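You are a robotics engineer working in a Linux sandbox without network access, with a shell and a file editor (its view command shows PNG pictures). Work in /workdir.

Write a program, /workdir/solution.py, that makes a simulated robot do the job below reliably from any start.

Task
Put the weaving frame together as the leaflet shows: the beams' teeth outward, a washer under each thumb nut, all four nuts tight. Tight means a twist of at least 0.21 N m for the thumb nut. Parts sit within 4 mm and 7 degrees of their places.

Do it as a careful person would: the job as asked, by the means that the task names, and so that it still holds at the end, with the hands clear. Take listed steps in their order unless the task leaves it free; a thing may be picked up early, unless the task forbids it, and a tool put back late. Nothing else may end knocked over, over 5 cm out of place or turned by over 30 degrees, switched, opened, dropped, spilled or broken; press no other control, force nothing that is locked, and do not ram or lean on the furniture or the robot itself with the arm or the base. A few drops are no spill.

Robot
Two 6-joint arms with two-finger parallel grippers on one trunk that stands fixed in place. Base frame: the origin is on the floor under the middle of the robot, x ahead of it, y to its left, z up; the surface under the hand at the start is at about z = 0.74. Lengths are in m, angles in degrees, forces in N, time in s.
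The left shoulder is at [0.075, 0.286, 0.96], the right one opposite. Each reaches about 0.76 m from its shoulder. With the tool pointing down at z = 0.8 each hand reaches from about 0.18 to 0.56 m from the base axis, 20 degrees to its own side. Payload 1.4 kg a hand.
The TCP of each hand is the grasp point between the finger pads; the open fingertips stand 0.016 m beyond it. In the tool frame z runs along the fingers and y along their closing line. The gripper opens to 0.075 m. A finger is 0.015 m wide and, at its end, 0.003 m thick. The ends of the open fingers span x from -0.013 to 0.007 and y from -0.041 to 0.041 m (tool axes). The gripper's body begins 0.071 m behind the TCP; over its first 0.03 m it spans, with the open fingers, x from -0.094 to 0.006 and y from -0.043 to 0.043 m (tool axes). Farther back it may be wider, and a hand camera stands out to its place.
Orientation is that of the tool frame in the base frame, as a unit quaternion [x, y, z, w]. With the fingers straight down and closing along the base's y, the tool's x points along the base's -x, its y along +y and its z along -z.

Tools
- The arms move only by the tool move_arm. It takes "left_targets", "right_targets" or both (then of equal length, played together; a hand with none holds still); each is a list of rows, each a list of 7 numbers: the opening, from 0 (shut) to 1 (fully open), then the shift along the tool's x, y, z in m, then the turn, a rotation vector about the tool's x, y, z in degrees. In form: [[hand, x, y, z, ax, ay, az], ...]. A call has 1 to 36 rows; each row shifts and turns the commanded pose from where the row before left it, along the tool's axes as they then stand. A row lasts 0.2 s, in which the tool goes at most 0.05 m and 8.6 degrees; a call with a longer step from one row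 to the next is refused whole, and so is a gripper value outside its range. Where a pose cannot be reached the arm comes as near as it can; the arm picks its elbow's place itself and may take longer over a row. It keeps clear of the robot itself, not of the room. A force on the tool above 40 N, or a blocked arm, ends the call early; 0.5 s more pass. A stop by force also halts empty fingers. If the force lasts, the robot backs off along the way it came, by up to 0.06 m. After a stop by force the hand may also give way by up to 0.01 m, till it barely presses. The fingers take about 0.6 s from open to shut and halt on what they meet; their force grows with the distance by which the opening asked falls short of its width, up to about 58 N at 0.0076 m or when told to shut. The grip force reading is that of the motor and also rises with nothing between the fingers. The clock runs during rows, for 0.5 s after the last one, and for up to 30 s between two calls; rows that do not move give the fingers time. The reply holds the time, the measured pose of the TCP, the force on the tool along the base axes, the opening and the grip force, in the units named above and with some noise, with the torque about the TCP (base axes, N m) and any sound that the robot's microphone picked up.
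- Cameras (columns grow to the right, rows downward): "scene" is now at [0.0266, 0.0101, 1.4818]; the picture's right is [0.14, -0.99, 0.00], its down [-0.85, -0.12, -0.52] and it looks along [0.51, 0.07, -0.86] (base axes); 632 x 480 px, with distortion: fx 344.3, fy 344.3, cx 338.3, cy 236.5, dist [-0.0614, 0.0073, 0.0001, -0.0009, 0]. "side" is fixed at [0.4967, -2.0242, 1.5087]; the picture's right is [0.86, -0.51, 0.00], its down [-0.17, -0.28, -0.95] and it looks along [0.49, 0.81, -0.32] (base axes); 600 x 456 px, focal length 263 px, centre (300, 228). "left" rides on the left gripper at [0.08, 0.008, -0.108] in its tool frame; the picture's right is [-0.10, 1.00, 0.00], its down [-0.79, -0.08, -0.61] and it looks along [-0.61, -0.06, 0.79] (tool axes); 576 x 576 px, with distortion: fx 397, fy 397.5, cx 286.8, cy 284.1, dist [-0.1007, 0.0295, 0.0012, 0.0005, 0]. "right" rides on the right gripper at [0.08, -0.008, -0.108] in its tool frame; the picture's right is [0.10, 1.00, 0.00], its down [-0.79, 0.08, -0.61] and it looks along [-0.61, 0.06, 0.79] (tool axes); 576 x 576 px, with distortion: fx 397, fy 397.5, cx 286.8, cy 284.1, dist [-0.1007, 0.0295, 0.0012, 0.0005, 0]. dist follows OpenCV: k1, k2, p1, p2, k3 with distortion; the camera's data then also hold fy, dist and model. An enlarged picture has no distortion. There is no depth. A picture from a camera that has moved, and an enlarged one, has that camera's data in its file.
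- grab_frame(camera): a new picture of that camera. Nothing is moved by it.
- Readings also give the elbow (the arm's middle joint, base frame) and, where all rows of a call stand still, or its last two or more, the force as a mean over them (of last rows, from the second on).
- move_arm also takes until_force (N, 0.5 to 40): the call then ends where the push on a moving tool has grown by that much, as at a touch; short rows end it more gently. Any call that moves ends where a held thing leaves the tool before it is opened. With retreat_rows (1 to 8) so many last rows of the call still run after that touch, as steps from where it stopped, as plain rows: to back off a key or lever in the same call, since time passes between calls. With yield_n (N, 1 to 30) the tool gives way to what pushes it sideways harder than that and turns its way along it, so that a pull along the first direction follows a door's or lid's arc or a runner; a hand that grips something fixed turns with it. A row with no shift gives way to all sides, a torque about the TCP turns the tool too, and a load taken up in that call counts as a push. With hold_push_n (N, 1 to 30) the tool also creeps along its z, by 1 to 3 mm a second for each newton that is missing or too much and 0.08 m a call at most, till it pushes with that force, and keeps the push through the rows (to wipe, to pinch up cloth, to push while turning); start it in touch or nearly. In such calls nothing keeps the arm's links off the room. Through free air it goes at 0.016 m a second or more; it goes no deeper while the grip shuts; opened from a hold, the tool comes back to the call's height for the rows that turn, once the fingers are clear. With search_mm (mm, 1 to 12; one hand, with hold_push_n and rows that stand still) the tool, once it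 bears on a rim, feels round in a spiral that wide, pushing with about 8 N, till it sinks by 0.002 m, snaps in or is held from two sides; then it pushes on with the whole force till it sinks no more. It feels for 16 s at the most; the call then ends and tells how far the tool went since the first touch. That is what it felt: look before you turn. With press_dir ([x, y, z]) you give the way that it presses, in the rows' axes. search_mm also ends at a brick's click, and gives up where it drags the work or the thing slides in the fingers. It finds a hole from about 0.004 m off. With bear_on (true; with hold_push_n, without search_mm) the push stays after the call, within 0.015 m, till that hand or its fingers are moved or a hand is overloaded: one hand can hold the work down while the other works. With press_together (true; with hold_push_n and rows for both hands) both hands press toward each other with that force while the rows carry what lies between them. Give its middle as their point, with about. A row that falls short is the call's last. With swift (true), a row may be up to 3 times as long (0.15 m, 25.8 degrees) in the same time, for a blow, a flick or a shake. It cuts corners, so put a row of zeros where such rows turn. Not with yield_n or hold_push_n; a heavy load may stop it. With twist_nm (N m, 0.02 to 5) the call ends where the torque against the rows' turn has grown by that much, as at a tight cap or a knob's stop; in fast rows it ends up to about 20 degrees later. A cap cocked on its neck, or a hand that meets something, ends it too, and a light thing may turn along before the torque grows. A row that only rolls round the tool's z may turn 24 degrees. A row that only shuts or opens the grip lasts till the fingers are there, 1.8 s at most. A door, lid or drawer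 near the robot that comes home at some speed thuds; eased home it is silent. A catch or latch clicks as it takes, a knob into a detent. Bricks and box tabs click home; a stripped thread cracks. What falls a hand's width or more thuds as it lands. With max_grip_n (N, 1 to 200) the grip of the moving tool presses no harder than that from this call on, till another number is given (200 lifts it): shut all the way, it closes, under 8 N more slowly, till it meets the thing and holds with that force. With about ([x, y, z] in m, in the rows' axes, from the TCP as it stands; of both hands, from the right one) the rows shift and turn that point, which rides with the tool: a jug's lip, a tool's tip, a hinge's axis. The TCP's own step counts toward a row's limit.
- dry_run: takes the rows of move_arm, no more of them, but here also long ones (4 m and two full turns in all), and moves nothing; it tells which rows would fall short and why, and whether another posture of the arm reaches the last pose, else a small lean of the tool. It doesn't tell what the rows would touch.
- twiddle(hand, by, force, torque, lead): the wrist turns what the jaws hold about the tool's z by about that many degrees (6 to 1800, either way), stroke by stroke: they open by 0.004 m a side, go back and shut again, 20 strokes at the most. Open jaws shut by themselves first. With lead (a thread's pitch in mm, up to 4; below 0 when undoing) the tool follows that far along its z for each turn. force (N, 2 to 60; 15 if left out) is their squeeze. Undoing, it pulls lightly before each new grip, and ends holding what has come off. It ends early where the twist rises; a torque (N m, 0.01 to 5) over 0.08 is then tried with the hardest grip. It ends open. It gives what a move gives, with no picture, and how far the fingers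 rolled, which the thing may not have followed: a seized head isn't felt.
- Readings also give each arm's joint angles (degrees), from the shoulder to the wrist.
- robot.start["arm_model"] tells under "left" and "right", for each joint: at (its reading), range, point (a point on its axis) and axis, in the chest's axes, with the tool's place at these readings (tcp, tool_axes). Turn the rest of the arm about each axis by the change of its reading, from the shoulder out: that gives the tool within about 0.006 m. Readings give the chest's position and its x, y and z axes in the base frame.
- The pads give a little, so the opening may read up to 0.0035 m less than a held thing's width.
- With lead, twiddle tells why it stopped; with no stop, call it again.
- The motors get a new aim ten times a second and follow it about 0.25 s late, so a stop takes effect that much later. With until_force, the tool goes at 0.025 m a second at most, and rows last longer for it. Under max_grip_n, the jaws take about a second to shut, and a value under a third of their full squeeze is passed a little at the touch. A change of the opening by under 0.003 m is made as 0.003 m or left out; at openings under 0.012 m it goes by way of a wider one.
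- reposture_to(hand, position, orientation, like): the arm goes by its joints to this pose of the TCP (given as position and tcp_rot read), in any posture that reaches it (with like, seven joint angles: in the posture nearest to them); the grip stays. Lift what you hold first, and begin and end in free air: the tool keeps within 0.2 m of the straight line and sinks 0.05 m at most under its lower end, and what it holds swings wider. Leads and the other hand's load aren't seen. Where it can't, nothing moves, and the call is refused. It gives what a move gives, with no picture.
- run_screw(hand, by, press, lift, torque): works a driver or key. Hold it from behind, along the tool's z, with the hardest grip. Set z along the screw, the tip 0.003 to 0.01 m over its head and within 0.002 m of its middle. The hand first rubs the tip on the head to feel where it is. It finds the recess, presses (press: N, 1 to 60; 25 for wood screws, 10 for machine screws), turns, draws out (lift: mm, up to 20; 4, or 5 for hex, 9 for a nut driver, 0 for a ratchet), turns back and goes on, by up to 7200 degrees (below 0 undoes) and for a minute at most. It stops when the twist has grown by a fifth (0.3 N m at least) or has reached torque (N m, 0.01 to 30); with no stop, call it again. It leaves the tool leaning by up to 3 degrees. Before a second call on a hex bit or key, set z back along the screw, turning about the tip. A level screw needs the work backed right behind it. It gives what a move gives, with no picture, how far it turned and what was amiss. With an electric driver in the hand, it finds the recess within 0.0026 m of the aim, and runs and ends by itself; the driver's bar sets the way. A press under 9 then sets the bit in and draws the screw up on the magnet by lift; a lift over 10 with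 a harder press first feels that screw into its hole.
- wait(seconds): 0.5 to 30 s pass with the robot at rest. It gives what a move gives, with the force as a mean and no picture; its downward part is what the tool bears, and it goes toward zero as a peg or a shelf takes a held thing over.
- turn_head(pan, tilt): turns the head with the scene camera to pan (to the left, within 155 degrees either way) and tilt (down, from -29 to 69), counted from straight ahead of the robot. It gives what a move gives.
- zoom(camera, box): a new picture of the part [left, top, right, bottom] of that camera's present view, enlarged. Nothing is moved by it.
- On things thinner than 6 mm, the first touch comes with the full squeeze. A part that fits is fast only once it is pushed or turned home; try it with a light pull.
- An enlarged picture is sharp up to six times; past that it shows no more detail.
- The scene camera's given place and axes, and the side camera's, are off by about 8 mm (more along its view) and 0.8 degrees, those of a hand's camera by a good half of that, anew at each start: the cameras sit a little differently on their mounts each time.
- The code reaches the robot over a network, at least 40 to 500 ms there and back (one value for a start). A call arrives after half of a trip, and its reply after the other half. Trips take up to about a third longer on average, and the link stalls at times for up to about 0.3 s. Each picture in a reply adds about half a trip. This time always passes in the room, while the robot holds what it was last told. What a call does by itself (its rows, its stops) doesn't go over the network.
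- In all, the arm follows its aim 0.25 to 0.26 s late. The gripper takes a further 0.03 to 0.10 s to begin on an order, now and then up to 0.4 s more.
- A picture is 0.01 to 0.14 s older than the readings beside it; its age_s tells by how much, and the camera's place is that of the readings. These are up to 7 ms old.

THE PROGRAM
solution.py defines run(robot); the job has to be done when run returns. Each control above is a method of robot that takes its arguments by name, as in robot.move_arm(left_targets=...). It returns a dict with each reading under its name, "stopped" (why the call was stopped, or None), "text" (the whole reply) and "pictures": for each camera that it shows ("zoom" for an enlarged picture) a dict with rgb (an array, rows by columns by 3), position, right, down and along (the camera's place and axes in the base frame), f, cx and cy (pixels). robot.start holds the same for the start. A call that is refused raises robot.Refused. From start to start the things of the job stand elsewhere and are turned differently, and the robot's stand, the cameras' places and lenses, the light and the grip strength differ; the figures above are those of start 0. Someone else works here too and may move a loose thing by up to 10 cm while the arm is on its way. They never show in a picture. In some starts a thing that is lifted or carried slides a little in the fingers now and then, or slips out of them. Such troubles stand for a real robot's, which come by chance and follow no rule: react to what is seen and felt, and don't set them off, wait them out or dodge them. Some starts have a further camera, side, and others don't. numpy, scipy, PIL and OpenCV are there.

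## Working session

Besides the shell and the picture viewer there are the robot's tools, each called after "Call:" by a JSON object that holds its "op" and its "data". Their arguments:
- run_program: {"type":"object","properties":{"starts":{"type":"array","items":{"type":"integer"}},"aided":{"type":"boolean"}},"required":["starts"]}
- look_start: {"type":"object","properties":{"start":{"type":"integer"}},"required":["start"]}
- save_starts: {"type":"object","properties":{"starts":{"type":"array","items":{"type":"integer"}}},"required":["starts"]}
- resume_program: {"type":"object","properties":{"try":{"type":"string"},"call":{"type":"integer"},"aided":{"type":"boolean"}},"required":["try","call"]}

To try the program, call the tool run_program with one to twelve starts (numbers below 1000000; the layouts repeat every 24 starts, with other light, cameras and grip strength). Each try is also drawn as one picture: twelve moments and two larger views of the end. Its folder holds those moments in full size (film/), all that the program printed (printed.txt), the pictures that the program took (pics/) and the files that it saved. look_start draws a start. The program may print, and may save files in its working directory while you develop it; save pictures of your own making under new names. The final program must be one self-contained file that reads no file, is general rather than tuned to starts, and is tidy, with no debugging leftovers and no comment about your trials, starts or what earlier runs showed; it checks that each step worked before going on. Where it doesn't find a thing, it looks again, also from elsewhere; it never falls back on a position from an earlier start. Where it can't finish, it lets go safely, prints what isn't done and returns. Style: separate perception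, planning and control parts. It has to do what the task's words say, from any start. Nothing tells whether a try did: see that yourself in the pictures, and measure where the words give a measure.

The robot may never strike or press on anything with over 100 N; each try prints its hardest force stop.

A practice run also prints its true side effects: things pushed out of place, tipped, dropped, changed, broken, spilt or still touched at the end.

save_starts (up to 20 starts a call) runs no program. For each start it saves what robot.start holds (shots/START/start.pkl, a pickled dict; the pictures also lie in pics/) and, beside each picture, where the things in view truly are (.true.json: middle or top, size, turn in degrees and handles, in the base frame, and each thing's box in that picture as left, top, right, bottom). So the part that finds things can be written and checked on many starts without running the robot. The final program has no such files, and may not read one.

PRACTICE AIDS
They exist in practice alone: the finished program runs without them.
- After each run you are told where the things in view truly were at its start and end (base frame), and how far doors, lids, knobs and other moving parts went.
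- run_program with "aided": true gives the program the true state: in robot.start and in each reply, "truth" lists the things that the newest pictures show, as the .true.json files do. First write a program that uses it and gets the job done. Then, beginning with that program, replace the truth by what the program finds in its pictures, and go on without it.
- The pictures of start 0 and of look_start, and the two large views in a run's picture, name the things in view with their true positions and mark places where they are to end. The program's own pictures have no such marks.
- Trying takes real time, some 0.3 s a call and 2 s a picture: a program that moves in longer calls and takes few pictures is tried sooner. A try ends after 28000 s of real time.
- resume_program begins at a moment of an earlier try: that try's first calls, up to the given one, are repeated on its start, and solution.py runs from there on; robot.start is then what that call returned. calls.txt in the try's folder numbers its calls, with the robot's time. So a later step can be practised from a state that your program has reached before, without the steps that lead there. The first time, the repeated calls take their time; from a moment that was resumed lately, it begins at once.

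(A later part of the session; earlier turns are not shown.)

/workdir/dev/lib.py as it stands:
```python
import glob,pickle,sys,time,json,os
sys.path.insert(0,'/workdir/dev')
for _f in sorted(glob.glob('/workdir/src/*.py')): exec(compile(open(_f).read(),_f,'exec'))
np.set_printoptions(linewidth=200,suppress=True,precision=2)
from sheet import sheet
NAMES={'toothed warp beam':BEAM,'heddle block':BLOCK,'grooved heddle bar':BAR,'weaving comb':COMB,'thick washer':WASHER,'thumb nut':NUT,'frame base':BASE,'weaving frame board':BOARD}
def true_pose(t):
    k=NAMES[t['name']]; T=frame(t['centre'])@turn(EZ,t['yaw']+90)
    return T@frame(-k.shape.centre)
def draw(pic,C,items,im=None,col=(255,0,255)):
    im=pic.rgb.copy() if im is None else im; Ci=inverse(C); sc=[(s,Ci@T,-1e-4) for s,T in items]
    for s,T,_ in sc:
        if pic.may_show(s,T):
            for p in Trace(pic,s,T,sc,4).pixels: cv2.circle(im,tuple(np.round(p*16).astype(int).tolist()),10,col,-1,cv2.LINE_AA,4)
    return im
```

```bash
cd /workdir && cat src/60_control.py src/65_handling.py
```

```text
# ======================================================================================
# Control: the arms
# ======================================================================================
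FULL_OPENING = 0.075


class Arm:
    """One arm. Its poses are true ones; the calibration turns them into what the robot is told."""

    def __init__(self, robot, side):
        self.robot, self.side, start = robot, side, robot.start
        self.linkage = Linkage(start["arm_model"][side], np.array(start["chest position"], float))
        self.calibration = Calibration(self.linkage)
        self.grip = FULL_OPENING   # the opening that is asked for
        self.load = self.view = self.partner = None
        self.misses = []           # poses at which something has gone wrong
        self.note(start)
        self.aim = self.reading    # the reading that the present command gives on average
        self.lens = Picture(start["pictures"][side])
        self.mount = inverse(self.reading) @ self.lens.read_pose

    def note(self, reply):
        position, quaternion = reply[f"{self.side}_position"], reply[f"{self.side}_tcp_rot"]
        self.reading = frame(position, Rotation.from_quat(quaternion).as_matrix())
        self.opening, self.stopped = reply[f"{self.side}_opening"], reply["stopped"]
        self.twist = reply[f"{self.side}_wrist_torque"][2]
        self.calibration.follow(self.reading)
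        self.bend = np.zeros(6)   # by which a touch is seen to hold the tool off its calibrated pose

    @property
    def pose(self):
        return nudged(self.calibration.estimate()[0], self.bend)

    @property
    def shape(self):
        return gripper_shape(round(self.opening / MM * 2) / 2)

    def rows(self, poses, step, degrees):
        """Moves the aim on through true poses; returns the rows for that, none longer than the step and turn."""
        rows = []
        for reading in self.calibration.readings_for(poses):
            distance, angle = gap(self.aim, reading)
            count = int(max(distance / step, angle / degrees)) + 1
            for a, b in itertools.pairwise(between(self.aim, reading, i / count) for i in range(count + 1)):
                change = inverse(a) @ b
                turning = np.degrees(rot_vector(change[:3, :3]))
                rows.append([self.grip / FULL_OPENING, *change[:3, 3].tolist(), *turning.tolist()])
            self.aim = reading
        return rows

    def grip_row(self, opening):
        self.grip = min(opening, FULL_OPENING)
        return [self.grip / FULL_OPENING, 0, 0, 0, 0, 0, 0]

    def play(self, rows, trust, **options):
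        """The joints come to rest a little off at random, so only a share of a miss is trusted to recur."""
        for first in range(0, len(rows), 36):
            reply = self.robot.move_arm(**{f"{self.side}_targets": rows[first:first + 36]}, **options)
            self.note(reply)
            if self.stopped:   # which sets the commands of both arms to where they are
                self.partner.note(reply)
                self.aim, self.partner.aim = self.reading, self.partner.reading
                return
        self.aim = between(self.aim, self.reading, trust)

    def follow(self, poses, step=0.03, degrees=7.5, trust=0.55, **options):
        self.play(self.rows(poses, step, degrees), trust, **options)

    def glide(self, goal, within=None, step=0.012, **options):
        """Moves straight to a pose; with `within`, it then corrects itself until the readings are that near."""
        self.follow([goal], step, **options)
        for _ in range(0 if within is None or self.stopped else 6):
            distance, angle = gap(self.pose, goal)
            if distance < within and angle < 0.6:
                break
            self.follow([goal], trust=0.35)

    def press(self, goal, step=0.002, **options):
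        """Moves toward a pose that a touch may keep it from."""
        self.follow([goal], step, trust=0, **options)

    def travel(self, goal, terrain):
        poses = path(self, goal, terrain)
        if poses is None:
            raise Setback(f"the {self.side} hand has no free way")
        self.follow(poses, trust=0.8)
        if self.stopped or gap(self.pose, goal)[0] > 0.015:
            raise Setback(f"the {self.side} hand did not get there ({self.stopped})")

    def set_grip(self, opening, force=None):
        if force is None:
            self.play([self.grip_row(opening)], 0)
        else:
            self.play([self.grip_row(opening)] * 2, 0, max_grip_n=force)
# ======================================================================================
# Control: taking, setting down and seating parts
# ======================================================================================
class Hands:
    """Carries out moves, checking each stage by eye."""
    GRIP = 45   # N

    def __init__(self, scene, arms, eyes):
        self.scene, self.arms, self.eyes = scene, arms, eyes

    def park(self, arm):
        """Swings an arm out to its side, clear of the other arm and of the scene camera's view."""
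        side = 1 if arm.side == "left" else -1
        goal = frame((0.12, 0.51 * side, 1.0), turn(EZ, 60 * side)[:3, :3] @ DOWN)
        if gap(arm.pose, goal)[0] > 0.04:
            arm.travel(goal, self.scene.terrain())

    def bring(self, arm, goal):
        """Takes one arm to a pose, with the other one out of its way."""
        self.park(arm.partner)
        arm.travel(goal, self.scene.terrain())

    def calibrate(self, arm):
        """Finds where an arm's camera sits and how the arm errs, from a few views of the board."""
        side = 1 if arm.side == "left" else -1
        views = ((-70, 200, 130, 0, 0), (-60, 110, 110, 25, -30), (-20, 250, 115, 15, 35), (-90, 170, 100, -10, -50),
                 (-30, 160, 105, 30, 0))   # x, y, z (mm, board frame), lean and yaw (degrees)
        arm.calibration = Calibration(arm.linkage)
        arm.calibration.follow(arm.reading)
        arm.grip = FULL_OPENING
        for attempt in range(3):
            shots = []
            for x, y, z, lean, yaw in views:
                spot = apply(self.scene.board.pose, np.array([x - 15 * attempt, y * side, z]) * MM)
                bearing = heading(spot - arm.linkage.swivel)
                lean += 25 * (np.linalg.norm((spot - arm.linkage.swivel)[:2]) > 0.42 and lean < 15)
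                axes = turn(EZ, bearing) @ turn(EY, -lean) @ turn(EZ, yaw * side - bearing / 2)
                self.bring(arm, frame(spot, axes[:3, :3] @ DOWN))
                shots.append((arm.reading, Picture(self.eyes.picture(arm.side))))
            mount = finger_mount([picture for _, picture in shots], arm.mount)
            if mount is not None:
                arm.mount = mount
                for reading, picture in shots:
                    arm.calibration.follow(reading)
                    self.eyes.go_over(arm, picture)
                return
        raise Setback(f"the {arm.side} hand's fingertips do not show")

    def carry(self, move):
        if isinstance(move, Slide):
            self.slide(move)
        elif self.take(move):
            if move.place is None:
                self.set_down(move.arm, [move.stopover], move.width)
            else:
                self.seat(move.arm, move.place, move.width)

    def come_over(self, arm, part, local, rise):
        """Brings a hand over a part and looks; returns whether that lies as it was planned for."""
        planned = part.pose
        self.bring(arm, shifted(planned @ local, rise))
        mark = self.eyes.look(arm, part)
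        if mark < (LIKELY if part.level else SURE):
            if not self.eyes.find_again(arm, part) and mark < STILL_THERE:
                raise Setback(f"a {part.kind.name} is not where it was")
            part.local = part.kind.nearest(part.pose, planned)
        distance, angle = gap(planned @ local, part.pose @ local)
        return distance < 5 * MM and angle < 6 and not self.scene.seat(part)

    def slide(self, move):
        arm, part = move.arm, move.part
        arm.grip = Slide.OPENING
        if not self.come_over(arm, part, move.hook, EZ * 0.035):
            return
        behind = part.pose @ move.hook
        arm.glide(shifted(behind, EZ * 0.012), 1.5 * MM)
        arm.glide(behind, step=0.004)
        arm.press(shifted(behind, move.shift + unit(move.shift) * 4 * MM), 0.005, until_force=18)
        part.put(shifted(part.pose, (arm.pose - behind)[:3, 3] * [1, 1, 0]))
        arm.follow([shifted(arm.pose, EZ * rise - unit(move.shift) * 4 * MM) for rise in (3 * MM, 0.04)], 0.008)
        self.eyes.look(arm)
        if not self.eyes.find_again(arm, part):
            raise Setback(f"the {part.kind.name} has not come along")

    def take(self, move):
        """Takes up a part; returns False if it turns out to lie so that the move has to be planned anew."""
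        arm, part = move.arm, move.part
        planned = part.pose @ move.grasp
        out = way_out(planned)
        top = apply(part.pose, part.kind.shape.corners)[:, 2].max()
        rise = max(top - apply(planned, hand_points(round(move.width / MM))[0])[:, 2].min(), 0) + 4 * MM
        arm.grip = min(move.width + 2 * SPARE, FULL_OPENING)
        if not self.come_over(arm, part, move.grasp, out * (rise + 0.025)):
            return False
        arm.glide(shifted(part.pose @ move.grasp, out * rise), 2 * MM)
        if self.eyes.look(arm, part) < STILL_THERE:
            raise Setback(f"the {part.kind.name} has gone from under the hand")
        for _ in range(4):
            arm.glide(part.pose @ move.grasp, 0.9 * MM, 0.006)
            self.eyes.look(arm, part)
            if gap(arm.pose, part.pose @ move.grasp)[0] < (1.1 if part.kind is WASHER else 1.8) * MM:
                break
        before = inverse(arm.pose) @ part.pose
        arm.set_grip(0, self.GRIP)
        if not -4.5 * MM < arm.opening - move.width < 2.5 * MM:
            raise Setback(f"the fingers did not close on the {part.kind.name} as they should")
        squared = turned_about(before, np.zeros(3), aligning((before @ move.grasp)[:3, 1], EY))
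        part.carrier, part.local = arm, shifted(squared, -EY * (squared @ move.grasp)[1, 3])
        part.spread, part.place, arm.load = spread_of(0.5 if part.level else 1.5, 1.5 if part.level else 4), None, part
        arm.glide(shifted(arm.pose, out * (part.kind.entries[0] + 8 * MM)), step=0.008)
        self.check_load(arm)
        return True

    def check_load(self, arm, pressing=False):
        """Looks at the part in a hand and at what is under it."""
        part = arm.load
        if arm.opening < 0.6 * part.kind.widths.min() or self.eyes.look(arm, part, pressing) < STILL_THERE:
            raise Setback(f"the {part.kind.name} is not in the fingers as it was")

    def hover(self, arm, goals, width, height):
        """Brings a held part over the best of some goals; returns the pose that it is to take there."""
        goal = Planner(self.scene, self.arms, arm.load).setting_down(arm, goals, width)
        if goal is None:
            raise Setback(f"the {arm.load.kind.name} cannot be set down as it is held")
        self.bring(arm, shifted(goal, EZ * height) @ inverse(arm.load.local))
        self.check_load(arm)
        return goal

    def set_down(self, arm, stopovers, width):
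        part = arm.load
        goal = self.hover(arm, stopovers, width, 0.02)
        arm.glide(shifted(goal, EZ * 4 * MM) @ inverse(part.local))
        self.check_load(arm)
        arm.press(shifted(goal, -EZ * 0.5 * MM) @ inverse(part.local))
        self.let_go(arm, width)
        part.put(goal)
        part.level, part.spread = True, lying_spread(1.5, 3)
        self.withdraw(arm, part)

    def let_go(self, arm, width):
        arm.load.set_loose()
        arm.load = None
        arm.set_grip(width + 2 * SPARE)

    def withdraw(self, arm, part):
        """Lifts the open fingers off a part; returns the part's mark as it is seen then."""
        top = apply(part.pose, part.kind.shape.corners)[:, 2].max()
        rise = max(top - apply(arm.pose, hand_points(round(arm.opening / MM))[0])[:, 2].min(), 0) + 0.012
        arm.glide(shifted(arm.pose, way_out(arm.pose) * rise), step=0.01)
        return self.eyes.look(arm, part)

    def enter(self, arm, local, entry):
        """Lowers a held part past the height at which it can catch on something; `local` is its place on the base."""
        base, part = self.scene.base, arm.load
        kind = part.kind

        def tool_at(height, aim):
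            return shifted(base.pose @ local, EZ * height + aim) @ inverse(part.local)

        for aim in np.array([(0, 0, 0)] * 3 + [(1, 0, 0), (-1, 0, 0), (0, 1, 0), (0, -1, 0)] * 2) * 0.7 * MM:
            for _ in range(4):
                arm.glide(tool_at(entry + 3 * MM, aim), step=0.006)
                self.check_load(arm)
                sideways, _, angle = offset_from(kind, part.pose, shifted(base.pose @ local, aim))
                if sideways < 0.8 * MM and angle < 1.5:
                    break
            arm.press(tool_at(entry - 5 * MM, aim), 0.001)
            self.check_load(arm, pressing=True)
            if offset_from(kind, part.pose, base.pose @ local)[1].max() < entry - 2.5 * MM:
                return
        raise Setback(f"the {kind.name} does not go on")

    def seat(self, arm, place, width):
        """Lowers a held part onto its studs or into its socket."""
        scene, part = self.scene, arm.load
        kind = part.kind
        local = inverse(scene.base.pose) @ self.hover(arm, [scene.place_pose(kind, place)], width, kind.entries[0] + 0.02)
        for entry in kind.entries:
            self.enter(arm, local, entry)
        local = shifted(local, EZ * kind.thread)
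        arm.press(scene.base.pose @ local @ inverse(part.local), 0.003)
        self.check_load(arm, pressing=True)
        self.let_go(arm, width)
        part.put(scene.base.pose @ local)
        part.level, part.spread = False, spread_of(1.5, 2)
        if self.withdraw(arm, part) < STILL_THERE or not scene.seat(part):
            raise Setback(f"the {kind.name} does not sit in its place")

    def put_away(self, arm):
        """Sets a hand's load down on a free spot, without counting on how it sits in the fingers."""
        part = arm.load
        arm.glide(shifted(arm.pose, EZ * 0.04), step=0.006)
        planner = Planner(self.scene, self.arms, part)
        spots = planner.stopovers(part.middle[:2])[0]
        goal = planner.setting_down(arm, spots, arm.opening) if spots else None
        if goal is not None:
            with contextlib.suppress(Setback):
                self.bring(arm, shifted(goal, EZ * 0.025) @ inverse(part.local))
        lowest = np.r_[Terrain.underside(part.kind.shape, part.pose), apply(arm.pose, hand_points(0)[0])]
        arm.press(shifted(arm.pose, -EZ * (planner.terrain.clearance(lowest) - MM)), 0.003)

    def clear(self):
        """Empties both hands, lifts them off whatever they touch, and parks them."""
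        for arm in self.arms:
            if arm.load is not None:
                if arm.opening > 0.6 * arm.load.kind.widths.min():
                    self.put_away(arm)
                self.let_go(arm, arm.opening)
            elif 3 * MM < arm.opening > arm.grip:
                arm.set_grip(arm.opening + 2 * SPARE)
            if arm.pose[2, 3] < BOARD_TOP + 0.08:
                arm.glide(shifted(arm.pose, way_out(arm.pose) * 0.045), step=0.008)
        for arm in sorted(self.arms, key=lambda arm: -arm.linkage.angles(arm.pose)[0] * np.sign(arm.linkage.swivel[1])):
            self.park(arm)

    def search(self):
        """Looks over the bench with the hands' cameras, until no part is missing."""
        scene = self.scene
        for y, x in itertools.product((-380, -230, -80, 80, 230, 380, -500, 500), (70, -70)):
            if not any(scene.missing(kind) for kind in STEPS):
                return
            spot = apply(scene.board.pose, np.array([x, y, 0]) * MM)
            arm = min(self.arms, key=lambda arm: np.linalg.norm(spot - arm.linkage.swivel))
            out = (spot - arm.linkage.swivel) * [1, 1, 0]
            axes = turn(EZ, heading(out)) @ turn(EY, -np.interp(np.linalg.norm(out), (0.35, 0.65), (-10, 25)))
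            spot = arm.linkage.swivel * [1, 1, 0] + unit(out) * min(np.linalg.norm(out) - 0.06, 0.5) + EZ * (BOARD_TOP + 0.13)
            with contextlib.suppress(Setback):
                self.bring(arm, frame(spot, axes[:3, :3] @ DOWN))
                self.eyes.look(arm)
                self.eyes.find_parts(self.eyes.finder(arm))
```

```bash
cd /workdir && cat src/67_screwing.py src/70_job.py; cat dev/debug.py; cat dev/build.sh dev/x7.py dev/all7
```

```text
# ======================================================================================
# Control: screwing the nuts down
# ======================================================================================
class Screwing:
    """Runs one nut down its stud and tightens it, with the other hand holding the base."""
    TWIST = 0.36       # N m, on top of what is read while the nut runs freely
    STIFFNESS = 0.025  # N m per degree, once it is seated
    PITCH = 1 * MM
    MOST_TURNS = 14
    LEANING = 8 * MM   # how far the holding hand aims below the base's top
    OPEN, SHUT = NUT.widths[0] + 9 * MM, NUT.widths[0] - 5 * MM

    def __init__(self, hands, nut):
        self.hands, self.scene, self.eyes, self.nut = hands, hands.scene, hands.eyes, nut
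        self.plan = Turning(self.scene, hands.arms, nut)
        if not np.isfinite(self.plan.cost):
            raise Setback("a nut cannot be reached for turning")
        self.arm, self.helper = self.plan.arm, self.plan.arm.partner
        self.height = nut.local[2, 3] - NUT.places[nut.place][2, 3]
        self.turned = 0.0

    def run(self):
        self.hold_base()
        self.approach()
        self.run_down()
        self.tighten()
        self.arm.glide(self.tool_at(self.angle(), 0.012))
        self.measure()
        self.arm.glide(shifted(self.arm.pose, EZ * 0.02))
        self.helper.glide(shifted(self.helper.pose, EZ * 0.04))
        if self.height > 1.5 * MM:
            raise Setback("a nut has stuck above its washer")
        self.nut.tight = True

    def tool_at(self, angle, lift=0.0):
        """The turning hand's pose at an angle of its stroke."""
        stud = self.scene.place_pose(NUT, self.nut.place)
        return shifted(stud @ turn(EZ, -angle) @ self.plan.grasp, EZ * (self.height + lift))

    def arc(self, start, end, degrees, lift=0.0):
        """The rows for a part of the stroke."""
        angles = np.linspace(start, end, int(abs(end - start) / degrees) + 2)[1:]
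        return self.arm.rows([self.tool_at(angle, lift) for angle in angles], 0.03, degrees * 1.05)

    def angle(self):
        """How far along its stroke the turning hand is."""
        middle = self.plan.span / 2
        return middle + wrapped(heading(self.tool_at(middle)[:3, 1]) - heading(self.arm.pose[:3, 1]))

    def holding_pose(self, height):
        return shifted(self.scene.base.pose @ self.plan.hold, EZ * height)

    def hold_base(self):
        self.helper.grip = 0.0
        self.hands.bring(self.helper, self.holding_pose(0.035))
        self.eyes.look(self.helper, self.scene.base)
        self.helper.glide(self.holding_pose(5 * MM), 2 * MM)
        self.helper.press(self.holding_pose(-self.LEANING), 0.003)

    def approach(self):
        self.arm.grip = self.OPEN
        self.arm.travel(self.tool_at(0, 0.03), self.scene.terrain())
        if not self.measure():
            self.nut.set_loose()
            raise Setback("the nut does not show on its stud")
        self.arm.glide(self.tool_at(0, 0.012), 2 * MM)
        self.arm.glide(self.tool_at(0), 1.5 * MM, 0.006)
        self.measure()

    def measure(self):
        """Looks how high the nut stands on its stud; returns whether it shows."""
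        nut = self.nut
        nut.spread = spread_of((0.3, 0.3, 1), (0.5, 0.5, 6))
        if self.eyes.look(self.arm, nut) < STILL_THERE:
            return False
        seen = inverse(NUT.places[nut.place]) @ nut.local
        sight = apply(inverse(nut.pose), (self.arm.pose @ self.arm.mount)[:3, 3]) @ seen[:3, :3].T
        self.height = seen[2, 3] - sight[2] * (seen[:2, 3] @ sight[:2]) / (sight[:2] @ sight[:2])
        nut.local = NUT.places[nut.place] @ at(z=self.height / MM, yaw=heading(seen[:3, 0]))
        return True

    def count(self, degrees):
        """Takes note of a turn of the nut, after which its flats lie along the fingers."""
        self.turned += max(degrees, 30)
        if self.turned > self.MOST_TURNS * 360:
            raise Setback("a nut does not come tight")
        self.height = max(self.height - degrees / 360 * self.PITCH, 0)
        flats = heading(self.plan.grasp[:3, 1]) - heading(NUT.grasps[0][:3, 1]) - self.angle()
        self.nut.local = NUT.places[self.nut.place] @ at(z=self.height / MM, yaw=flats)

    def go_back(self):
        """Brings the open fingers to the start of a stroke."""
        arm = self.arm
        if arm.stopped:
            self.helper.press(self.holding_pose(-self.LEANING), 0.004)
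        if arm.grip < self.OPEN or self.angle() > 5:
            arm.play([arm.grip_row(self.OPEN)] + self.arc(self.angle(), 0, 24.1), 0.55, swift=True)
        if gap(arm.pose, self.tool_at(0))[0] > 2 * MM:
            arm.glide(self.tool_at(0), 2 * MM)

    def run_down(self):
        """Quick strokes, until the nut is about half a turn from its seat."""
        arm, span = self.arm, self.plan.span
        while (strokes := int(min((self.height / self.PITCH - 0.3) * 360, 600) // span)) > 0:
            self.go_back()
            rows = []
            for _ in range(strokes):
                rows += [arm.grip_row(self.SHUT)] + self.arc(0, span, 24.1, -0.7 * MM)
                rows += [arm.grip_row(self.OPEN)] + self.arc(span, 0, 24.1)
            arm.play(rows, 0.55, swift=True, twist_nm=self.TWIST)
            if arm.stopped:
                arm.grip = self.SHUT
                return
            self.count(strokes * span)
            self.measure()

    def tighten(self):
        """Turns the nut on in steps and feels the twist after each, until that is high enough."""
        arm, span, twists = self.arm, self.plan.span, []
        missing, nearly = self.TWIST, 0
        while missing > 0 and nearly < 5:   # a weak grip slips over the nut's corners just short of the full twist
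            self.go_back()
            arm.set_grip(0, 200)
            if not -4.5 * MM < arm.opening - NUT.widths[0] < 2.5 * MM:
                raise Setback("the fingers did not close on the nut")
            angle = 0.0
            while angle < span and missing > 0 and not arm.stopped:
                ahead = min(angle + np.clip(missing / self.STIFFNESS, 3, 15), span)
                arm.play(self.arc(angle, ahead, 8.1, -0.7 * MM), 0)
                twists.append(arm.twist)
                missing = self.TWIST + np.clip(np.median(twists[:7]), 0.03, 0.2) - arm.twist
                angle, nearly = ahead, nearly + (missing < 0.08)
            self.count(angle)
        arm.set_grip(self.OPEN)
# ======================================================================================
# The job
# ======================================================================================
class Job:
    """Works through the leaflet's steps; after a setback it starts again from what it then sees."""
    MOST_SETBACKS = 16
    MOST_STALLS = 6    # setbacks in a row with nothing done between them
    MOST_MOVES = 12    # for one place

    def __init__(self, robot):
        self.robot, self.scene = robot, Scene()
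        self.arms = [Arm(robot, side) for side in ("left", "right")]
        self.arms[0].partner, self.arms[1].partner = self.arms[::-1]
        self.eyes = Eyes(robot, self.scene)
        self.hands = Hands(self.scene, self.arms, self.eyes)
        self.calibrated = False

    def to_do(self):
        """What is left, in the leaflet's order: a kind for each vacant place, and each nut that is not tight."""
        left = []
        for kind in STEPS:
            left += [kind] * len(self.scene.vacant(kind))
            left += [nut for nut in self.scene.seated(NUT) if kind is NUT and not nut.tight]
        return left

    def look_over(self):
        """Takes the hands out of the way and finds everything afresh."""
        self.hands.clear()
        if self.scene.board is None:
            self.eyes.find_board()
            self.calibrated = False
        self.eyes.survey()
        for arm in () if self.calibrated else self.arms:
            self.hands.calibrate(arm)
        self.calibrated = True

    def fill(self, kind):
        """Fills one of a kind's places."""
        scene, arms, vacant = self.scene, self.arms, self.scene.vacant(kind)
        if not scene.loose(kind):
            self.hands.search()
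        for _ in range(self.MOST_MOVES):
            if scene.vacant(kind) != vacant:
                return
            move = (kind is BEAM and making_room(scene, arms) or next_move(scene, arms, kind)
                    or fetching(scene, arms, scene.loose(kind) + scene.loose()))
            if move is None:
                raise Setback(f"no {kind.name} can be taken to its place")
            self.hands.carry(move)
        raise Setback(f"no {kind.name} gets to its place")

    def work(self):
        """Goes on until a look over the finished frame shows nothing left to do."""
        stalls = 0
        for _ in range(self.MOST_SETBACKS):
            try:
                self.look_over()
                if not self.to_do():
                    return
                while self.to_do():
                    step = self.to_do()[0]
                    if isinstance(step, Kind):
                        self.fill(step)
                    else:
                        Screwing(self.hands, step).run()
                    stalls = 0
            except (Setback, self.robot.Refused, ValueError, IndexError, cv2.error) as setback:
                print(f"Looking again: {setback}.")
                for arm in self.arms:
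                    arm.misses.append(arm.pose)
                stalls += 1
                self.calibrated &= stalls != 3
                if stalls == self.MOST_STALLS:
                    return

    def report(self):
        left = [f"a {step.name} is not in its place" if isinstance(step, Kind) else "a nut is not tight"
                for step in self.to_do()]
        print("Not done: " + "; ".join(left) + "." if left else "The weaving frame is put together.")


def run(robot):
    job = Job(robot)
    try:
        job.work()
    finally:
        with contextlib.suppress(Setback, robot.Refused):
            job.hands.clear()
        job.report()


# ---- development only ----
import time as _time, pickle as _pickle, sys as _sys, traceback as _tb
np.set_printoptions(linewidth=200,suppress=True,precision=1)
_N=[0]; _T0=_time.time(); _ROBOT=[None]; _CALLS=[0]
_LOG=open('log.txt','w'); _REC=None if globals().get('REPLAY') else open('record.pkl','wb')
_print=print; _SIM=[0]
def log(*a): _print(f'[{_CALLS[0]}]',*a,file=_LOG,flush=True)
def _record(n,k,r):
    if _REC is None: return
    if isinstance(r,dict): r=dict(r,pictures={c:dict(p,rgb=cv2.imencode('.png',np.asarray(p['rgb'],np.uint8),[cv2.IMWRITE_PNG_COMPRESSION,1])[1]) for c,p in (r.get('pictures') or {}).items()})
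    _pickle.dump((n,k,r),_REC); _REC.flush()
class _P(_pickle.Pickler):
    def persistent_id(s,o):
        if isinstance(o,Proxy): return 'robot'
        if isinstance(o,Kind): return o.name.upper()
        if isinstance(o,type) and globals().get(o.__name__) is o: return o.__name__
class _PL(_P):
    def persistent_id(s,o):
        if isinstance(o,np.ndarray) and o.nbytes>500000 and o.ndim>1: return 'None'
        return _P.persistent_id(s,o)
class _U(_pickle.Unpickler):
    def persistent_load(s,i): return _ROBOT[0] if i=='robot' else None if i=='None' else globals()[i]
def snapshot(o):
    if _REC is None: return
    for a in o.arms: a.view=None
    with open(f'snap{_CALLS[0]:04d}.pkl','wb') as f: _P(f).dump((_N[0],o))
def restore(path):
    _N[0],o=_U(open(path,'rb')).load(); _CALLS[0]=int(path[-8:-4]); o.arms[0].partner,o.arms[1].partner=o.arms[::-1]; return o
_NAMES={'toothed warp beam':'beam','heddle block':'block','grooved heddle bar':'bar','weaving comb':'comb','thick washer':'washer','thumb nut':'nut','frame base':'base','weaving frame board':'board'}
class Proxy:
    def __init__(s,r): s._r=r; s.start=r.start; s.Refused=r.Refused; s.last=None; _ROBOT[0]=s; _record('start',{},r.start)
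    def __getattr__(s,n):
        f=getattr(s._r,n)
        def g(**k):
            try: r=f(**k)
            except s.Refused as e:
                log('REFUSED',n,e); _record(n,k,str(e)); raise
            _CALLS[0]+=1; s.last=r; _record(n,k,r); _SIM[0]=r.get('time_s',_SIM[0])
            if r.get('stopped'): log('STOP',n,r['stopped'])
            for l in r.get('text','').split('\n'):
                if any(w in l for w in('sound','heard','thud','click','crack')): log('SOUND',l)
            return r
        return g
_go=Eyes.go_over
def _go2(self,arm,picture,focus=None,pressing=False):
    t=_time.time(); pre=arm.calibration.estimate()[0]; fp=None if focus is None else focus.local
    m=None; _LAST[:]=0,0,0,0
    if _REC is not None:
        with open(f'look{_N[0]+1:03d}.pkl','wb') as f: _PL(f).dump((self,arm,picture,focus,pressing,cv2.imencode('.png',picture.rgb,[cv2.IMWRITE_PNG_COMPRESSION,1])[1]))
    try:
        m=_go(self,arm,picture,focus,pressing); return m
    finally:
        st=step_between(pre,arm.pose); _N[0]+=1; txt=''
        if focus is not None:
            d=step_between(fp,focus.local); txt=f'm {m if m is None else round(m,2)} d {np.linalg.norm(d[:3])*1000:.1f}/{np.degrees(np.linalg.norm(d[3:])):.1f}'
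            if focus.carrier is not None and focus.kind.places:
                pl=min(range(len(focus.kind.places)),key=lambda i:np.linalg.norm(self.scene.place_pose(focus.kind,i)[:3,3]-focus.pose[:3,3]))
                g=focus.kind.nearest(self.scene.place_pose(focus.kind,pl),focus.pose); e=step_between(g,focus.pose)
                if np.linalg.norm(e[:2])<.01: txt+=f' P {e[:3]*1000} {np.degrees(np.linalg.norm(e[3:])):.1f}'
        log(f'{arm.side[0]}{_N[0]}{"z"*int(picture.focal[0]>500)} {_LAST[0]:.2f}/{_LAST[1]:.0f} b{_LAST[2]:.1f}/{_LAST[3]:.0f} t {np.linalg.norm(st[:3])*1000:.1f}/{np.degrees(np.linalg.norm(st[3:])):.1f}',txt)
        C=arm.pose@arm.mount; Ci=inverse(C); sc=self.scene
        bodies=[sc.board,sc.base]+sc.parts; scen=[(b.kind.shape,Ci@b.pose,-1e-4) for b in bodies]+[(arm.shape,inverse(arm.mount),.8e-3)]
        im=picture.rgb.copy()
        for b,(s_,T,_) in zip(bodies,scen):
            if picture.may_show(s_,T):
                for p in Trace(picture,s_,T,scen,5).pixels: cv2.circle(im,tuple(np.round(p*16).astype(int).tolist()),12,(0,255,0) if b is focus else (255,0,255),-1,cv2.LINE_AA,4)
        for p in picture.project(apply(inverse(arm.mount),np.concatenate([s.corners for s in arm.shape.solids[:2]]))): cv2.circle(im,tuple(np.round(p*16).astype(int).tolist()),24,(0,255,255),-1,cv2.LINE_AA,4)
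        cv2.imwrite(f'look{_N[0]:03d}.jpg',im[...,::-1])
Eyes.go_over=_go2
_LAST=[0,0,0,0]; _run=Fit.run
def _run2(self,s):
    r=_run(self,s)
    if len(self.things)>1 and self.viewer.support>_LAST[0]: _LAST[:]=self.viewer.support,self.viewer.count,self.things[1].presence,self.things[1].count
    return r
Fit.run=_run2
_carry=Hands.carry
def _carry2(self,m):
    snapshot(self)
    if isinstance(m,Slide):
        log('SLIDE',m.arm.side,m.part.kind.name,m.part.middle*1000,'by',m.shift*1000,'lean %.0f'%angle_between((m.part.pose@m.hook)[:3,2],-EZ)); _carry(self,m); log('slid to',m.part.middle*1000,m.part.level); return
    T=m.part.pose@m.grasp
    log('MOVE',m.arm.side,m.part.kind.name,'from',m.part.middle*1000,'cost %.1f'%m.cost,'lean %.0f'%angle_between(T[:3,2],-EZ),'w',m.width,'to',m.place if m.stopover is None else (m.stopover[:3,3]*1000,round(heading(m.stopover[:3,0])),round(angle_between(m.stopover[:3,2],EZ))),f't={_time.time()-_T0:.0f}')
    return _carry(self,m)
Hands.carry=_carry2
_survey=Eyes.survey
def _survey2(self):
    t=_time.time(); _survey(self)
    log('SURVEY %.0fs'%(_time.time()-t),'base',self.scene.base.pose[:2,3]*1000,'; '.join(f"{p.kind.name}{'' if p.level else '~'} {np.round(p.middle*1000).astype(int)}" for p in self.scene.loose()),'seated',len(self.scene.seated()))
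    h=self.scene.terrain().heights; cv2.imwrite('terrain.png',np.clip((h[::-1,::-1]-.73)*2000,0,255).astype(np.uint8))
Eyes.survey=_survey2
_play=Arm.play
def _play2(self,rows,trust,**k):
    _play(self,rows,trust,**k)
    if _sys._getframe(1).f_code.co_name=='tighten' and self.twist>.15: log('T',self.twist,self.opening)
    if 'twist_nm' in k:
        r=self.robot.last; s=self.side; log(f"S {len(rows)} {'swift' if k.get('swift') else ''} o{r[s+'_opening']*1000:.1f} T{r[s+'_wrist_torque'][2]} F{np.array(r[s+'_contact_force'])} H{r[self.partner.side+'_contact_force'][2]} t{r['time_s']:.0f}/{_time.time()-_T0:.0f}")
Arm.play=_play2
_srun=Screwing.run
def _srun2(self):
    snapshot(self.hands); p=self.plan; log('SCREW',self.nut.place,p.arm.side,p.span,'lean %.0f'%angle_between(p.grasp[:3,2],-EZ),'hold',p.hold[:3,3]*1000,'cost %.1f'%p.cost); return _srun(self)
Screwing.run=_srun2
_fa=Eyes.find_again
def _fa2(self,arm,part):
    t=_time.time(); a=part.pose; ok=_fa(self,arm,part); log(ok,'FOUND AGAIN %.0f/%.0f'%(gap(a,part.kind.nearest(part.pose,a))[0]*1000,gap(a,part.kind.nearest(part.pose,a))[1]),part.level,'%.0fs'%(_time.time()-t))
    return ok
Eyes.find_again=_fa2
def print(*a):
    e=_sys.exc_info()
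    log('SETBACK' if e[0] else 'PRINT',*a,'<'.join(f.name for f in _tb.extract_tb(e[2])[::-1] if not f.name.startswith('_')) if e[0] else '', f"sim {_SIM[0]:.0f} real {_time.time()-_T0:.0f}")
    if e[0] and not issubclass(e[0],Setback): log(_tb.format_exc())
    _sys.stdout.write(' '.join(map(str,a))+'\n')
_realrun=run
def run(robot):
    robot=Proxy(robot)
    if robot.start['time_s']==0: return _realrun(robot)
    path=open('/workdir/dev/resume.txt').read().strip(); h=restore(path); open('first.txt','w').write(str(_CALLS[0]))
    for a in h.arms:
        old=a.reading; a.note(robot.start); log('resync',gap(old,a.reading))
        if gap(old,a.reading)[0]>.003: a.aim=a.reading
    j=Job.__new__(Job); j.robot,j.scene,j.arms,j.eyes,j.hands,j.calibrated=robot,h.scene,h.arms,h.eyes,h,True
    lo=j.look_over
    def once(): j.look_over=lo
    j.look_over=once; j.work(); h.clear(); j.report()
#!/bin/bash
# build.sh [extra dev files]: joins src/*.py (and dev files) into solution.py
cd /workdir; python3 - "$@" <<'P'
import glob,sys
parts=[open(f).read().strip('\n') for f in sorted(glob.glob('src/*.py'))+sys.argv[1:]]
open('solution.py','w').write('\n\n\n'.join(parts)+'\n')
compile(open('solution.py').read(),'solution.py','exec')
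P
_todo=Job.to_do
Job.to_do=lambda self:[s for s in _todo(self) if s in (BLOCK,BAR,COMB)]
Job.MOST_SETBACKS=4
#!/bin/bash
cd /workdir; export OMP_NUM_THREADS=1 OPENBLAS_NUM_THREADS=1; (python3 dev/t7.py 0 1 3 4 6 7 > /tmp/o1 2>&1 &  python3 dev/t7.py 8 10 26 29 33 35 > /tmp/o2 2>&1; wait); cat /tmp/o1 /tmp/o2 | sed -E 's/(be|wa|nu)[LR][0-9]+>[0-9]\([0-3]\) //g'
```

```bash
cd /workdir && cat dev/marks.py dev/L dev/t7.py dev/replay.py; ls runs | tail -30; dev/marks 029_start0 029_start1 029_start3 029_start7 2>&1 | tail -40
```

```text
# marks.py RUN... : focus marks under the present code, and with the focus thought to be elsewhere
exec(open('/workdir/dev/replay.py').read())
import collections; R_=collections.defaultdict(list); rng=np.random.default_rng(0); out=sys.argv[1]
for r in sys.argv[2:]:
    for f in sorted(glob.glob(rundir(r)+'/look*.pkl')):
        n=int(f[-7:-4])
        for null in (0,1):
            e,arm,pic,fo,p=at_look(r,n)
            if fo is None: break
            held=fo.carrier is arm; key=(fo.kind.name,'held' if held else 'seated' if fo.carrier else 'loose')
            if null:
                if held or n%2: break
                a=rng.uniform(0,6.28); fo.put(shifted(fo.pose,np.array([np.cos(a),np.sin(a),0])*rng.uniform(.012,.04)),fo.carrier)
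            l0=fo.local
            try: m=_go(e,arm,pic,fo,p)
            except Setback: m=-1
            if held and gap(l0,fo.local)[0]>.0015: _print('slid',r,n,fo.kind.name,np.round(gap(l0,fo.local),4),round(m,2))
            R_[key+(null,)].append((round(m,2),r[-2:].strip('t'),n))
pickle.dump(dict(R_),open(out,'wb'))
#!/bin/bash
# L RUN [grep-pattern]: a run's log, squeezed. Default pattern: the main events
for d in /workdir/runs/$1*; do echo "== $(basename $d)"; grep -E "${2:-MOVE|SLIDE|slid|SETBACK|PRINT|STOP|SOUND|SURVEY|FOUND|SCREW|REFUSED|Error}" $d/log.txt | sed 's/  */ /g; s/\[ /[/g; s/ \]/]/g; s/np.float64//g; s/array//g' | cut -c1-${W:-170}; done
exec(open('/workdir/dev/fake.py').read())
out=[]
_c=Hands.carry
def _c2(self,m):
    p=m.part
    if isinstance(m,Slide): out.append(f"{p.kind.name[:2]}{m.arm.side[0].upper()}{angle_between((p.pose@m.hook)[:3,2],-EZ):.0f}SLIDE{np.round(m.shift[:2]*100).astype(int)}")
    else: out.append(f"{p.kind.name[:2]}{m.arm.side[0].upper()}{angle_between((p.pose@m.grasp)[:3,2],-EZ):.0f}>{'s' if m.place is None else m.place}({m.cost:.0f})")
    _c(self,m)
Hands.carry=_c2
_r=Screwing.run
def _r2(self): out.append(f'T{self.arm.side[0]}{self.plan.span}'); _r(self)
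Screwing.run=_r2
def _fa(self,arm,part):
    d=self.scene.terrain([part]).grown(-.003).clearance(Terrain.underside(part.kind.shape,part.pose))
    if d>0: part.put(shifted(part.pose,-EZ*d))
    return True
Eyes.find_again=_fa
def whole(s,sc=None):
    h,r=faked(s,sc); j=Job(r); j.scene,j.arms,j.eyes,j.hands=h.scene,h.arms,h.eyes,h; out.clear(); t0=time.time()
    try:
        h.clear()
        while j.to_do():
            st=j.to_do()[0]
            j.fill(st) if isinstance(st,Kind) else Screwing(h,st).run()
        h.clear()
    except Setback as e: out.append(f'SETBACK {e}')
    print(s,*out,f'sim {r.t:.0f}s cpu {time.time()-t0:.0f}s',*r.warn,flush=True)
if __name__=='__main__':
  for s in D:
    if not any(a.isdigit() for a in sys.argv) or str(s) in sys.argv: whole(s)
# usage: exec; replay(run, upto=None) feeds a run's recorded replies to the present code (cwd /tmp/rp)
import glob,pickle,sys,os,time
REPLAY=True
os.makedirs('/tmp/rp',exist_ok=True); os.chdir('/tmp/rp')
for _f in glob.glob('look*'): os.remove(_f)
exec(open('/workdir/dev/lib.py').read())
exec(compile(open('/workdir/dev/debug.py').read(),'/workdir/dev/debug.py','exec'))
class End(BaseException): pass
def rundir(run): return glob.glob(f'/workdir/runs/{run}*')[0]
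@functools.lru_cache(1)
def records(run):
    f=open(rundir(run)+'/record.pkl','rb'); out=[]
    while True:
        try: out.append(pickle.load(f))
        except EOFError: return out
def thaw(r): return dict(r,pictures={c:dict(p,rgb=cv2.imdecode(p['rgb'],1)) for c,p in r['pictures'].items()})
class Replay:
    class Refused(Exception): pass
    def __init__(s,run,skip=0,upto=10**9):
        s.rec=records(run); s.start=thaw(s.rec[0][2]); s.i=0; s.upto=upto; s.arms=[]; s.moved=None
        try: first=int(open(rundir(run)+'/first.txt').read())
        except OSError: first=0
        while skip>first: s.i+=1; skip-=isinstance(s.rec[s.i][2],dict)
    def __getattr__(s,n):
        def g(**k):
            s.i+=1
            if n=='move_arm' and s.i<len(s.rec) and s.rec[s.i][0]!=n: s.i-=1; _CALLS[0]-=1; return thaw(s.moved)
            if n=='grab_frame':
                while s.i<len(s.rec) and s.rec[s.i][0]=='move_arm':
                    s.moved=s.rec[s.i][2]; s.i+=1; _CALLS[0]+=1
                    for a in s.arms: a.note(s.moved)
            if s.i<len(s.rec) and s.rec[s.i][0]=='move_arm': s.moved=s.rec[s.i][2]
            if s.i>=len(s.rec) or _CALLS[0]>=s.upto: raise End('end of record')
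            m,_,r=s.rec[s.i]
            if m!=n: raise End(f'diverged at {_CALLS[0]+1}: {n} vs {m}')
            if isinstance(r,str): raise s.Refused(r)
            return thaw(r)
        return g
def at_snap(run,call,upto=10**9):
    r=Replay(run,call,upto); Proxy(r); h=restore(f'{rundir(run)}/snap{call:04d}.pkl'); r.arms=h.arms; return h
def at_look(run,n):
    eyes,arm,pic,focus,pressing,png=_U(open(f'{rundir(run)}/look{n:03d}.pkl','rb')).load()
    if png is None: png=[r['pictures'][arm.side]['rgb'] for m,k,r in records(run) if m=='grab_frame' and k['camera']==arm.side and np.allclose(r['pictures'][arm.side]['position'],pic.read_pose[:3,3],atol=1e-7)][0]
    pic.rgb=cv2.imdecode(png,1); pic.smooth=cv2.GaussianBlur(pic.rgb.astype(np.float32),(0,0),0.7); eyes.scene.surroundings=Terrain(); _N[0]=n-1
    return eyes,arm,pic,focus,pressing
009_start4
009_start6
009_start7
009_start8
010_start0
011_start0
012_start0
013_start0
014_start0
015_start0
016_start0
017_start0
018_start0
019_start0
020_start0
021_start0
022_start0
023_start0
024_start0
025_start0
026_start0
027_start0
028_start0
028_start1
028_start3
028_start7
029_start0
029_start1
029_start3
029_start7
slid 029_start0 24 block [ 0.  12.1] 0.79
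slid 029_start0 25 block [ 0.  10.5] 0.87
slid 029_start1 14 block [0.  1.8] 0.76
slid 029_start1 55 comb [ 0.  12.6] 0.56
slid 029_start7 15 block [0.  0.4] 0.81
slid 029_start7 42 comb [ 0.  17.2] 0.6
bar held 0 20 median 0.9 0.71@0:52 0.77@7:81 0.87@0:48 0.87@0:50 0.88@0:47 0.89@0:49 0.89@0:51
bar loose 0 17 median 0.7 0.42@0:42 0.5@7:82 0.6@0:53 0.63@3:57 0.67@3:54 0.68@0:45 0.68@3:55
bar loose 1 9 median 0.18 0.61@7:70 0.47@3:64 0.42@3:54 0.3@3:58 0.18@0:42 0.07@7:82 0.04@7:72
block held 0 61 median 0.85 0.61@0:18 0.67@7:30 0.68@0:19 0.68@1:15 0.69@1:17 0.71@1:16 0.72@1:18
block loose 0 72 median 0.78 0.4@0:27 0.54@3:38 0.55@0:28 0.55@1:11 0.57@1:50 0.58@3:13 0.6@1:48
block loose 1 37 median 0.09 0.36@0:20 0.33@7:54 0.29@7:14 0.29@1:34 0.22@7:12 0.19@7:62 0.19@7:60
comb held 0 2 median 0.5800000000000001 0.56@1:55 0.6@7:42
comb loose 0 20 median 0.665 0.53@3:66 0.53@3:70 0.57@3:65 0.61@0:59 0.61@3:68 0.61@3:69 0.63@0:58
comb loose 1 10 median 0.11499999999999999 0.41@1:52 0.28@3:68 0.23@7:40 0.18@0:58 0.15@1:54 0.08@3:66 0.03@3:70
```

```bash
cd /workdir && cat dev/crop.py dev/raw.py dev/why.py; python3 dev/crop.py 3 150 029_start1:54,55,56 029_start7:41,42,43
```

```text
# crop.py COLS HALF [CY] run:n,n run:n ... : the fingers' region of look pictures, enlarged
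import sys,glob,cv2,numpy as np
a=sys.argv[1:]; cols=int(a.pop(0)); h=int(a.pop(0)); cy=int(a.pop(0)) if a[0].isdigit() else 245; ims=[]; S=min(1260//cols,480)
for it in a:
  r,ns=it.split(':'); d=glob.glob(f'/workdir/runs/{r}*')[0] if r!='rp' else '/tmp/rp'
  for n in ns.split(','):
    im=cv2.imread(f'{d}/look{int(n):03d}.jpg'); im=cv2.resize(im[max(cy-h,0):cy+h,max(288-h,0):288+h],(S,S),interpolation=cv2.INTER_CUBIC); cv2.putText(im,n,(2,14),0,.5,(0,0,255),1); ims.append(im)
while len(ims)%cols: ims.append(ims[0]*0)
cv2.imwrite('/workdir/pics/s.png',np.vstack([np.hstack(ims[i:i+cols]) for i in range(0,len(ims),cols)]))
# raw.py COLS run:n:x0:y0:size ... : raw crops of look pictures
exec(open('/workdir/dev/replay.py').read())
a=sys.argv[1:]; cols=int(a.pop(0)); ims=[]; S=min(1260//cols,630)
for it in a:
    r,n,x,y,w=it.split(':'); x,y,w=int(x),int(y),int(w); e,arm,pic,f,p=at_look(r,int(n))
    ims.append(cv2.resize(pic.rgb[y:y+w,x:x+w],(S,S),interpolation=cv2.INTER_CUBIC))
sheet(ims,'/workdir/pics/s.png',cols)
# why.py COLS run:n:x0:y0:size ... : the focus's edge points, coloured by trust (green good, red none)
exec(open('/workdir/dev/replay.py').read())
def why(r,n,quiet=False):
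    e,arm,pic,f,p=at_look(r,int(n)); 
    for b in e.scene.parts+[e.scene.base]: b.kind=globals()[b.kind.name.upper()]
    got=[]; run0=Fit.run
    def rr(self,s):
        x=run0(self,s)
        for i,t in enumerate(self.things):
            if t.pieces[0][0] is f.kind.shape and gap(t.prior,f.local if f.carrier is arm else f.pose)[0]<.02 and (len(self.things)==1)==(f.carrier is arm): got.append((t.presence,self,i))
        return x
    Fit.run=rr
    try: m=_go(e,arm,pic,f,p)
    except Setback as s: m=-1
    Fit.run=run0
    if not got: return m,pic,None,None,None
    _,fit,i=max(got,key=lambda g:g[0]); tr=[t for j,_,t in fit.traces() if j==i][0]; tr.search(3)
    mis,w,_,seen=tr.equations(inverse(fit.viewer.pose@fit.mount)@fit.things[i].pose,.9)
    return m,pic,tr,mis*seen[:,2]/pic.focal[0]*1000,w/tr.weight
if __name__=='__main__':
  a=sys.argv[1:]; cols=int(a.pop(0)); ims=[]; S=min(1260//cols,630)
  for it in a:
    r,n,x,y,w=it.split(':'); x,y,w=int(x),int(y),int(w); m,pic,tr,mis,t=why(r,n)
    im=cv2.resize(pic.rgb[y:y+w,x:x+w],(S,S),interpolation=cv2.INTER_CUBIC)
    for p,v,o in zip(tr.pixels,t,tr.outline): cv2.circle(im,tuple(np.round(((p-(x,y)+.5)*S/w-.5)*16).astype(int).tolist()),32 if o else 18,(0,255,0) if v>.5 else (255,255,0) if v>.2 else (0,0,255),-1,cv2.LINE_AA,4)
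    _print(it,'%.2f'%m,'outline misfit %.2f mm'%np.median(mis[tr.outline&(t>.1)]),len(tr),tr.outline.sum(),tr.distinct.sum()); ims.append(im)
  sheet(ims,'/workdir/pics/s.png',cols)[ WARN:0@0.017] global loadsave.cpp:275 findDecoder imread_('/workdir/runs/029_start1/look056.jpg'): can't open/read file: check file path/integrity
Traceback (most recent call last):
  File "/workdir/dev/crop.py", line 7, in <module>
    im=cv2.imread(f'{d}/look{int(n):03d}.jpg'); im=cv2.resize(im[max(cy-h,0):cy+h,max(288-h,0):288+h],(S,S),interpolation=cv2.INTER_CUBIC); cv2.putText(im,n,(2,14),0,.5,(0,0,255),1); ims.append(im)
                                                              ~~^^^^^^^^^^^^^^^^^^^^^^^^^^^^^^^^^^^^^
TypeError: 'NoneType' object is not subscriptable
```

View /workdir/pics/s.png

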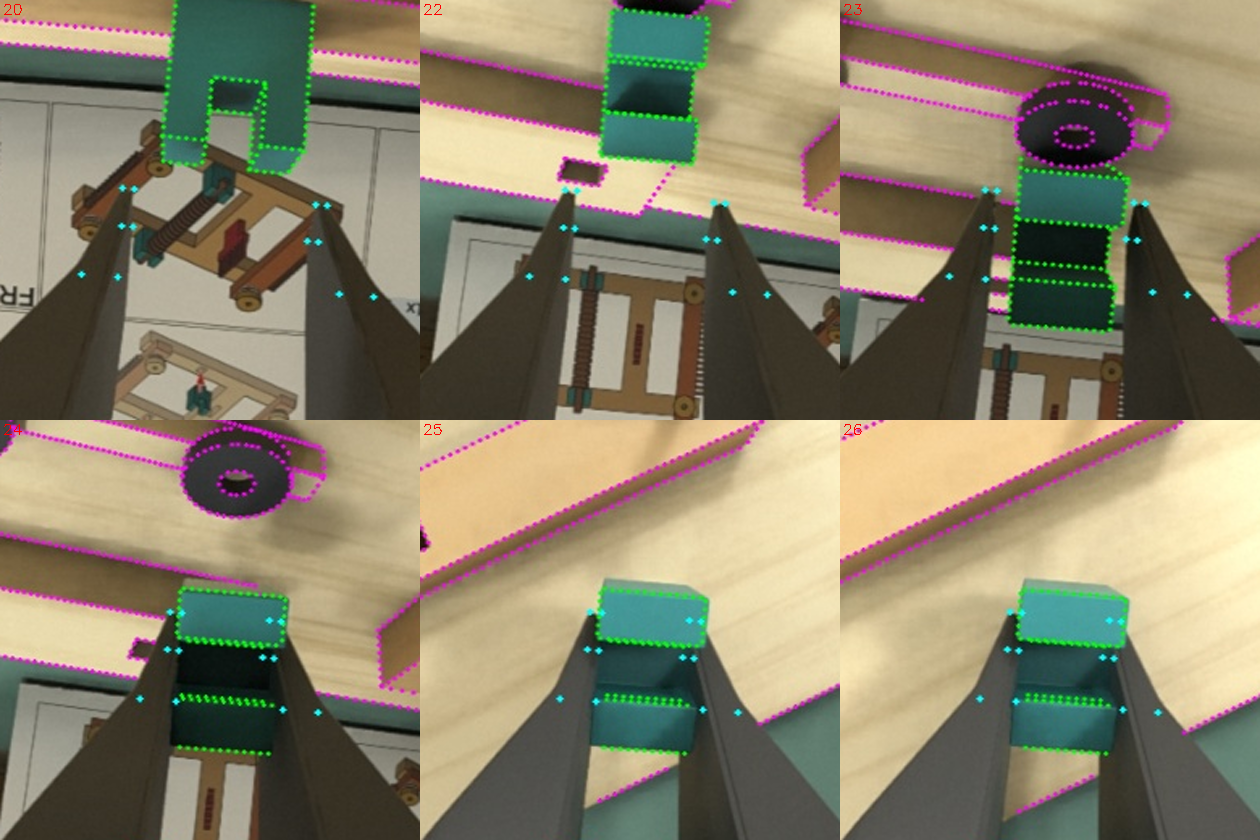

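```bash
cd /workdir && python3 dev/crop.py 3 150 029_start1:53,54,55 029_start7:40,41,42
```

```text
(no output)
```

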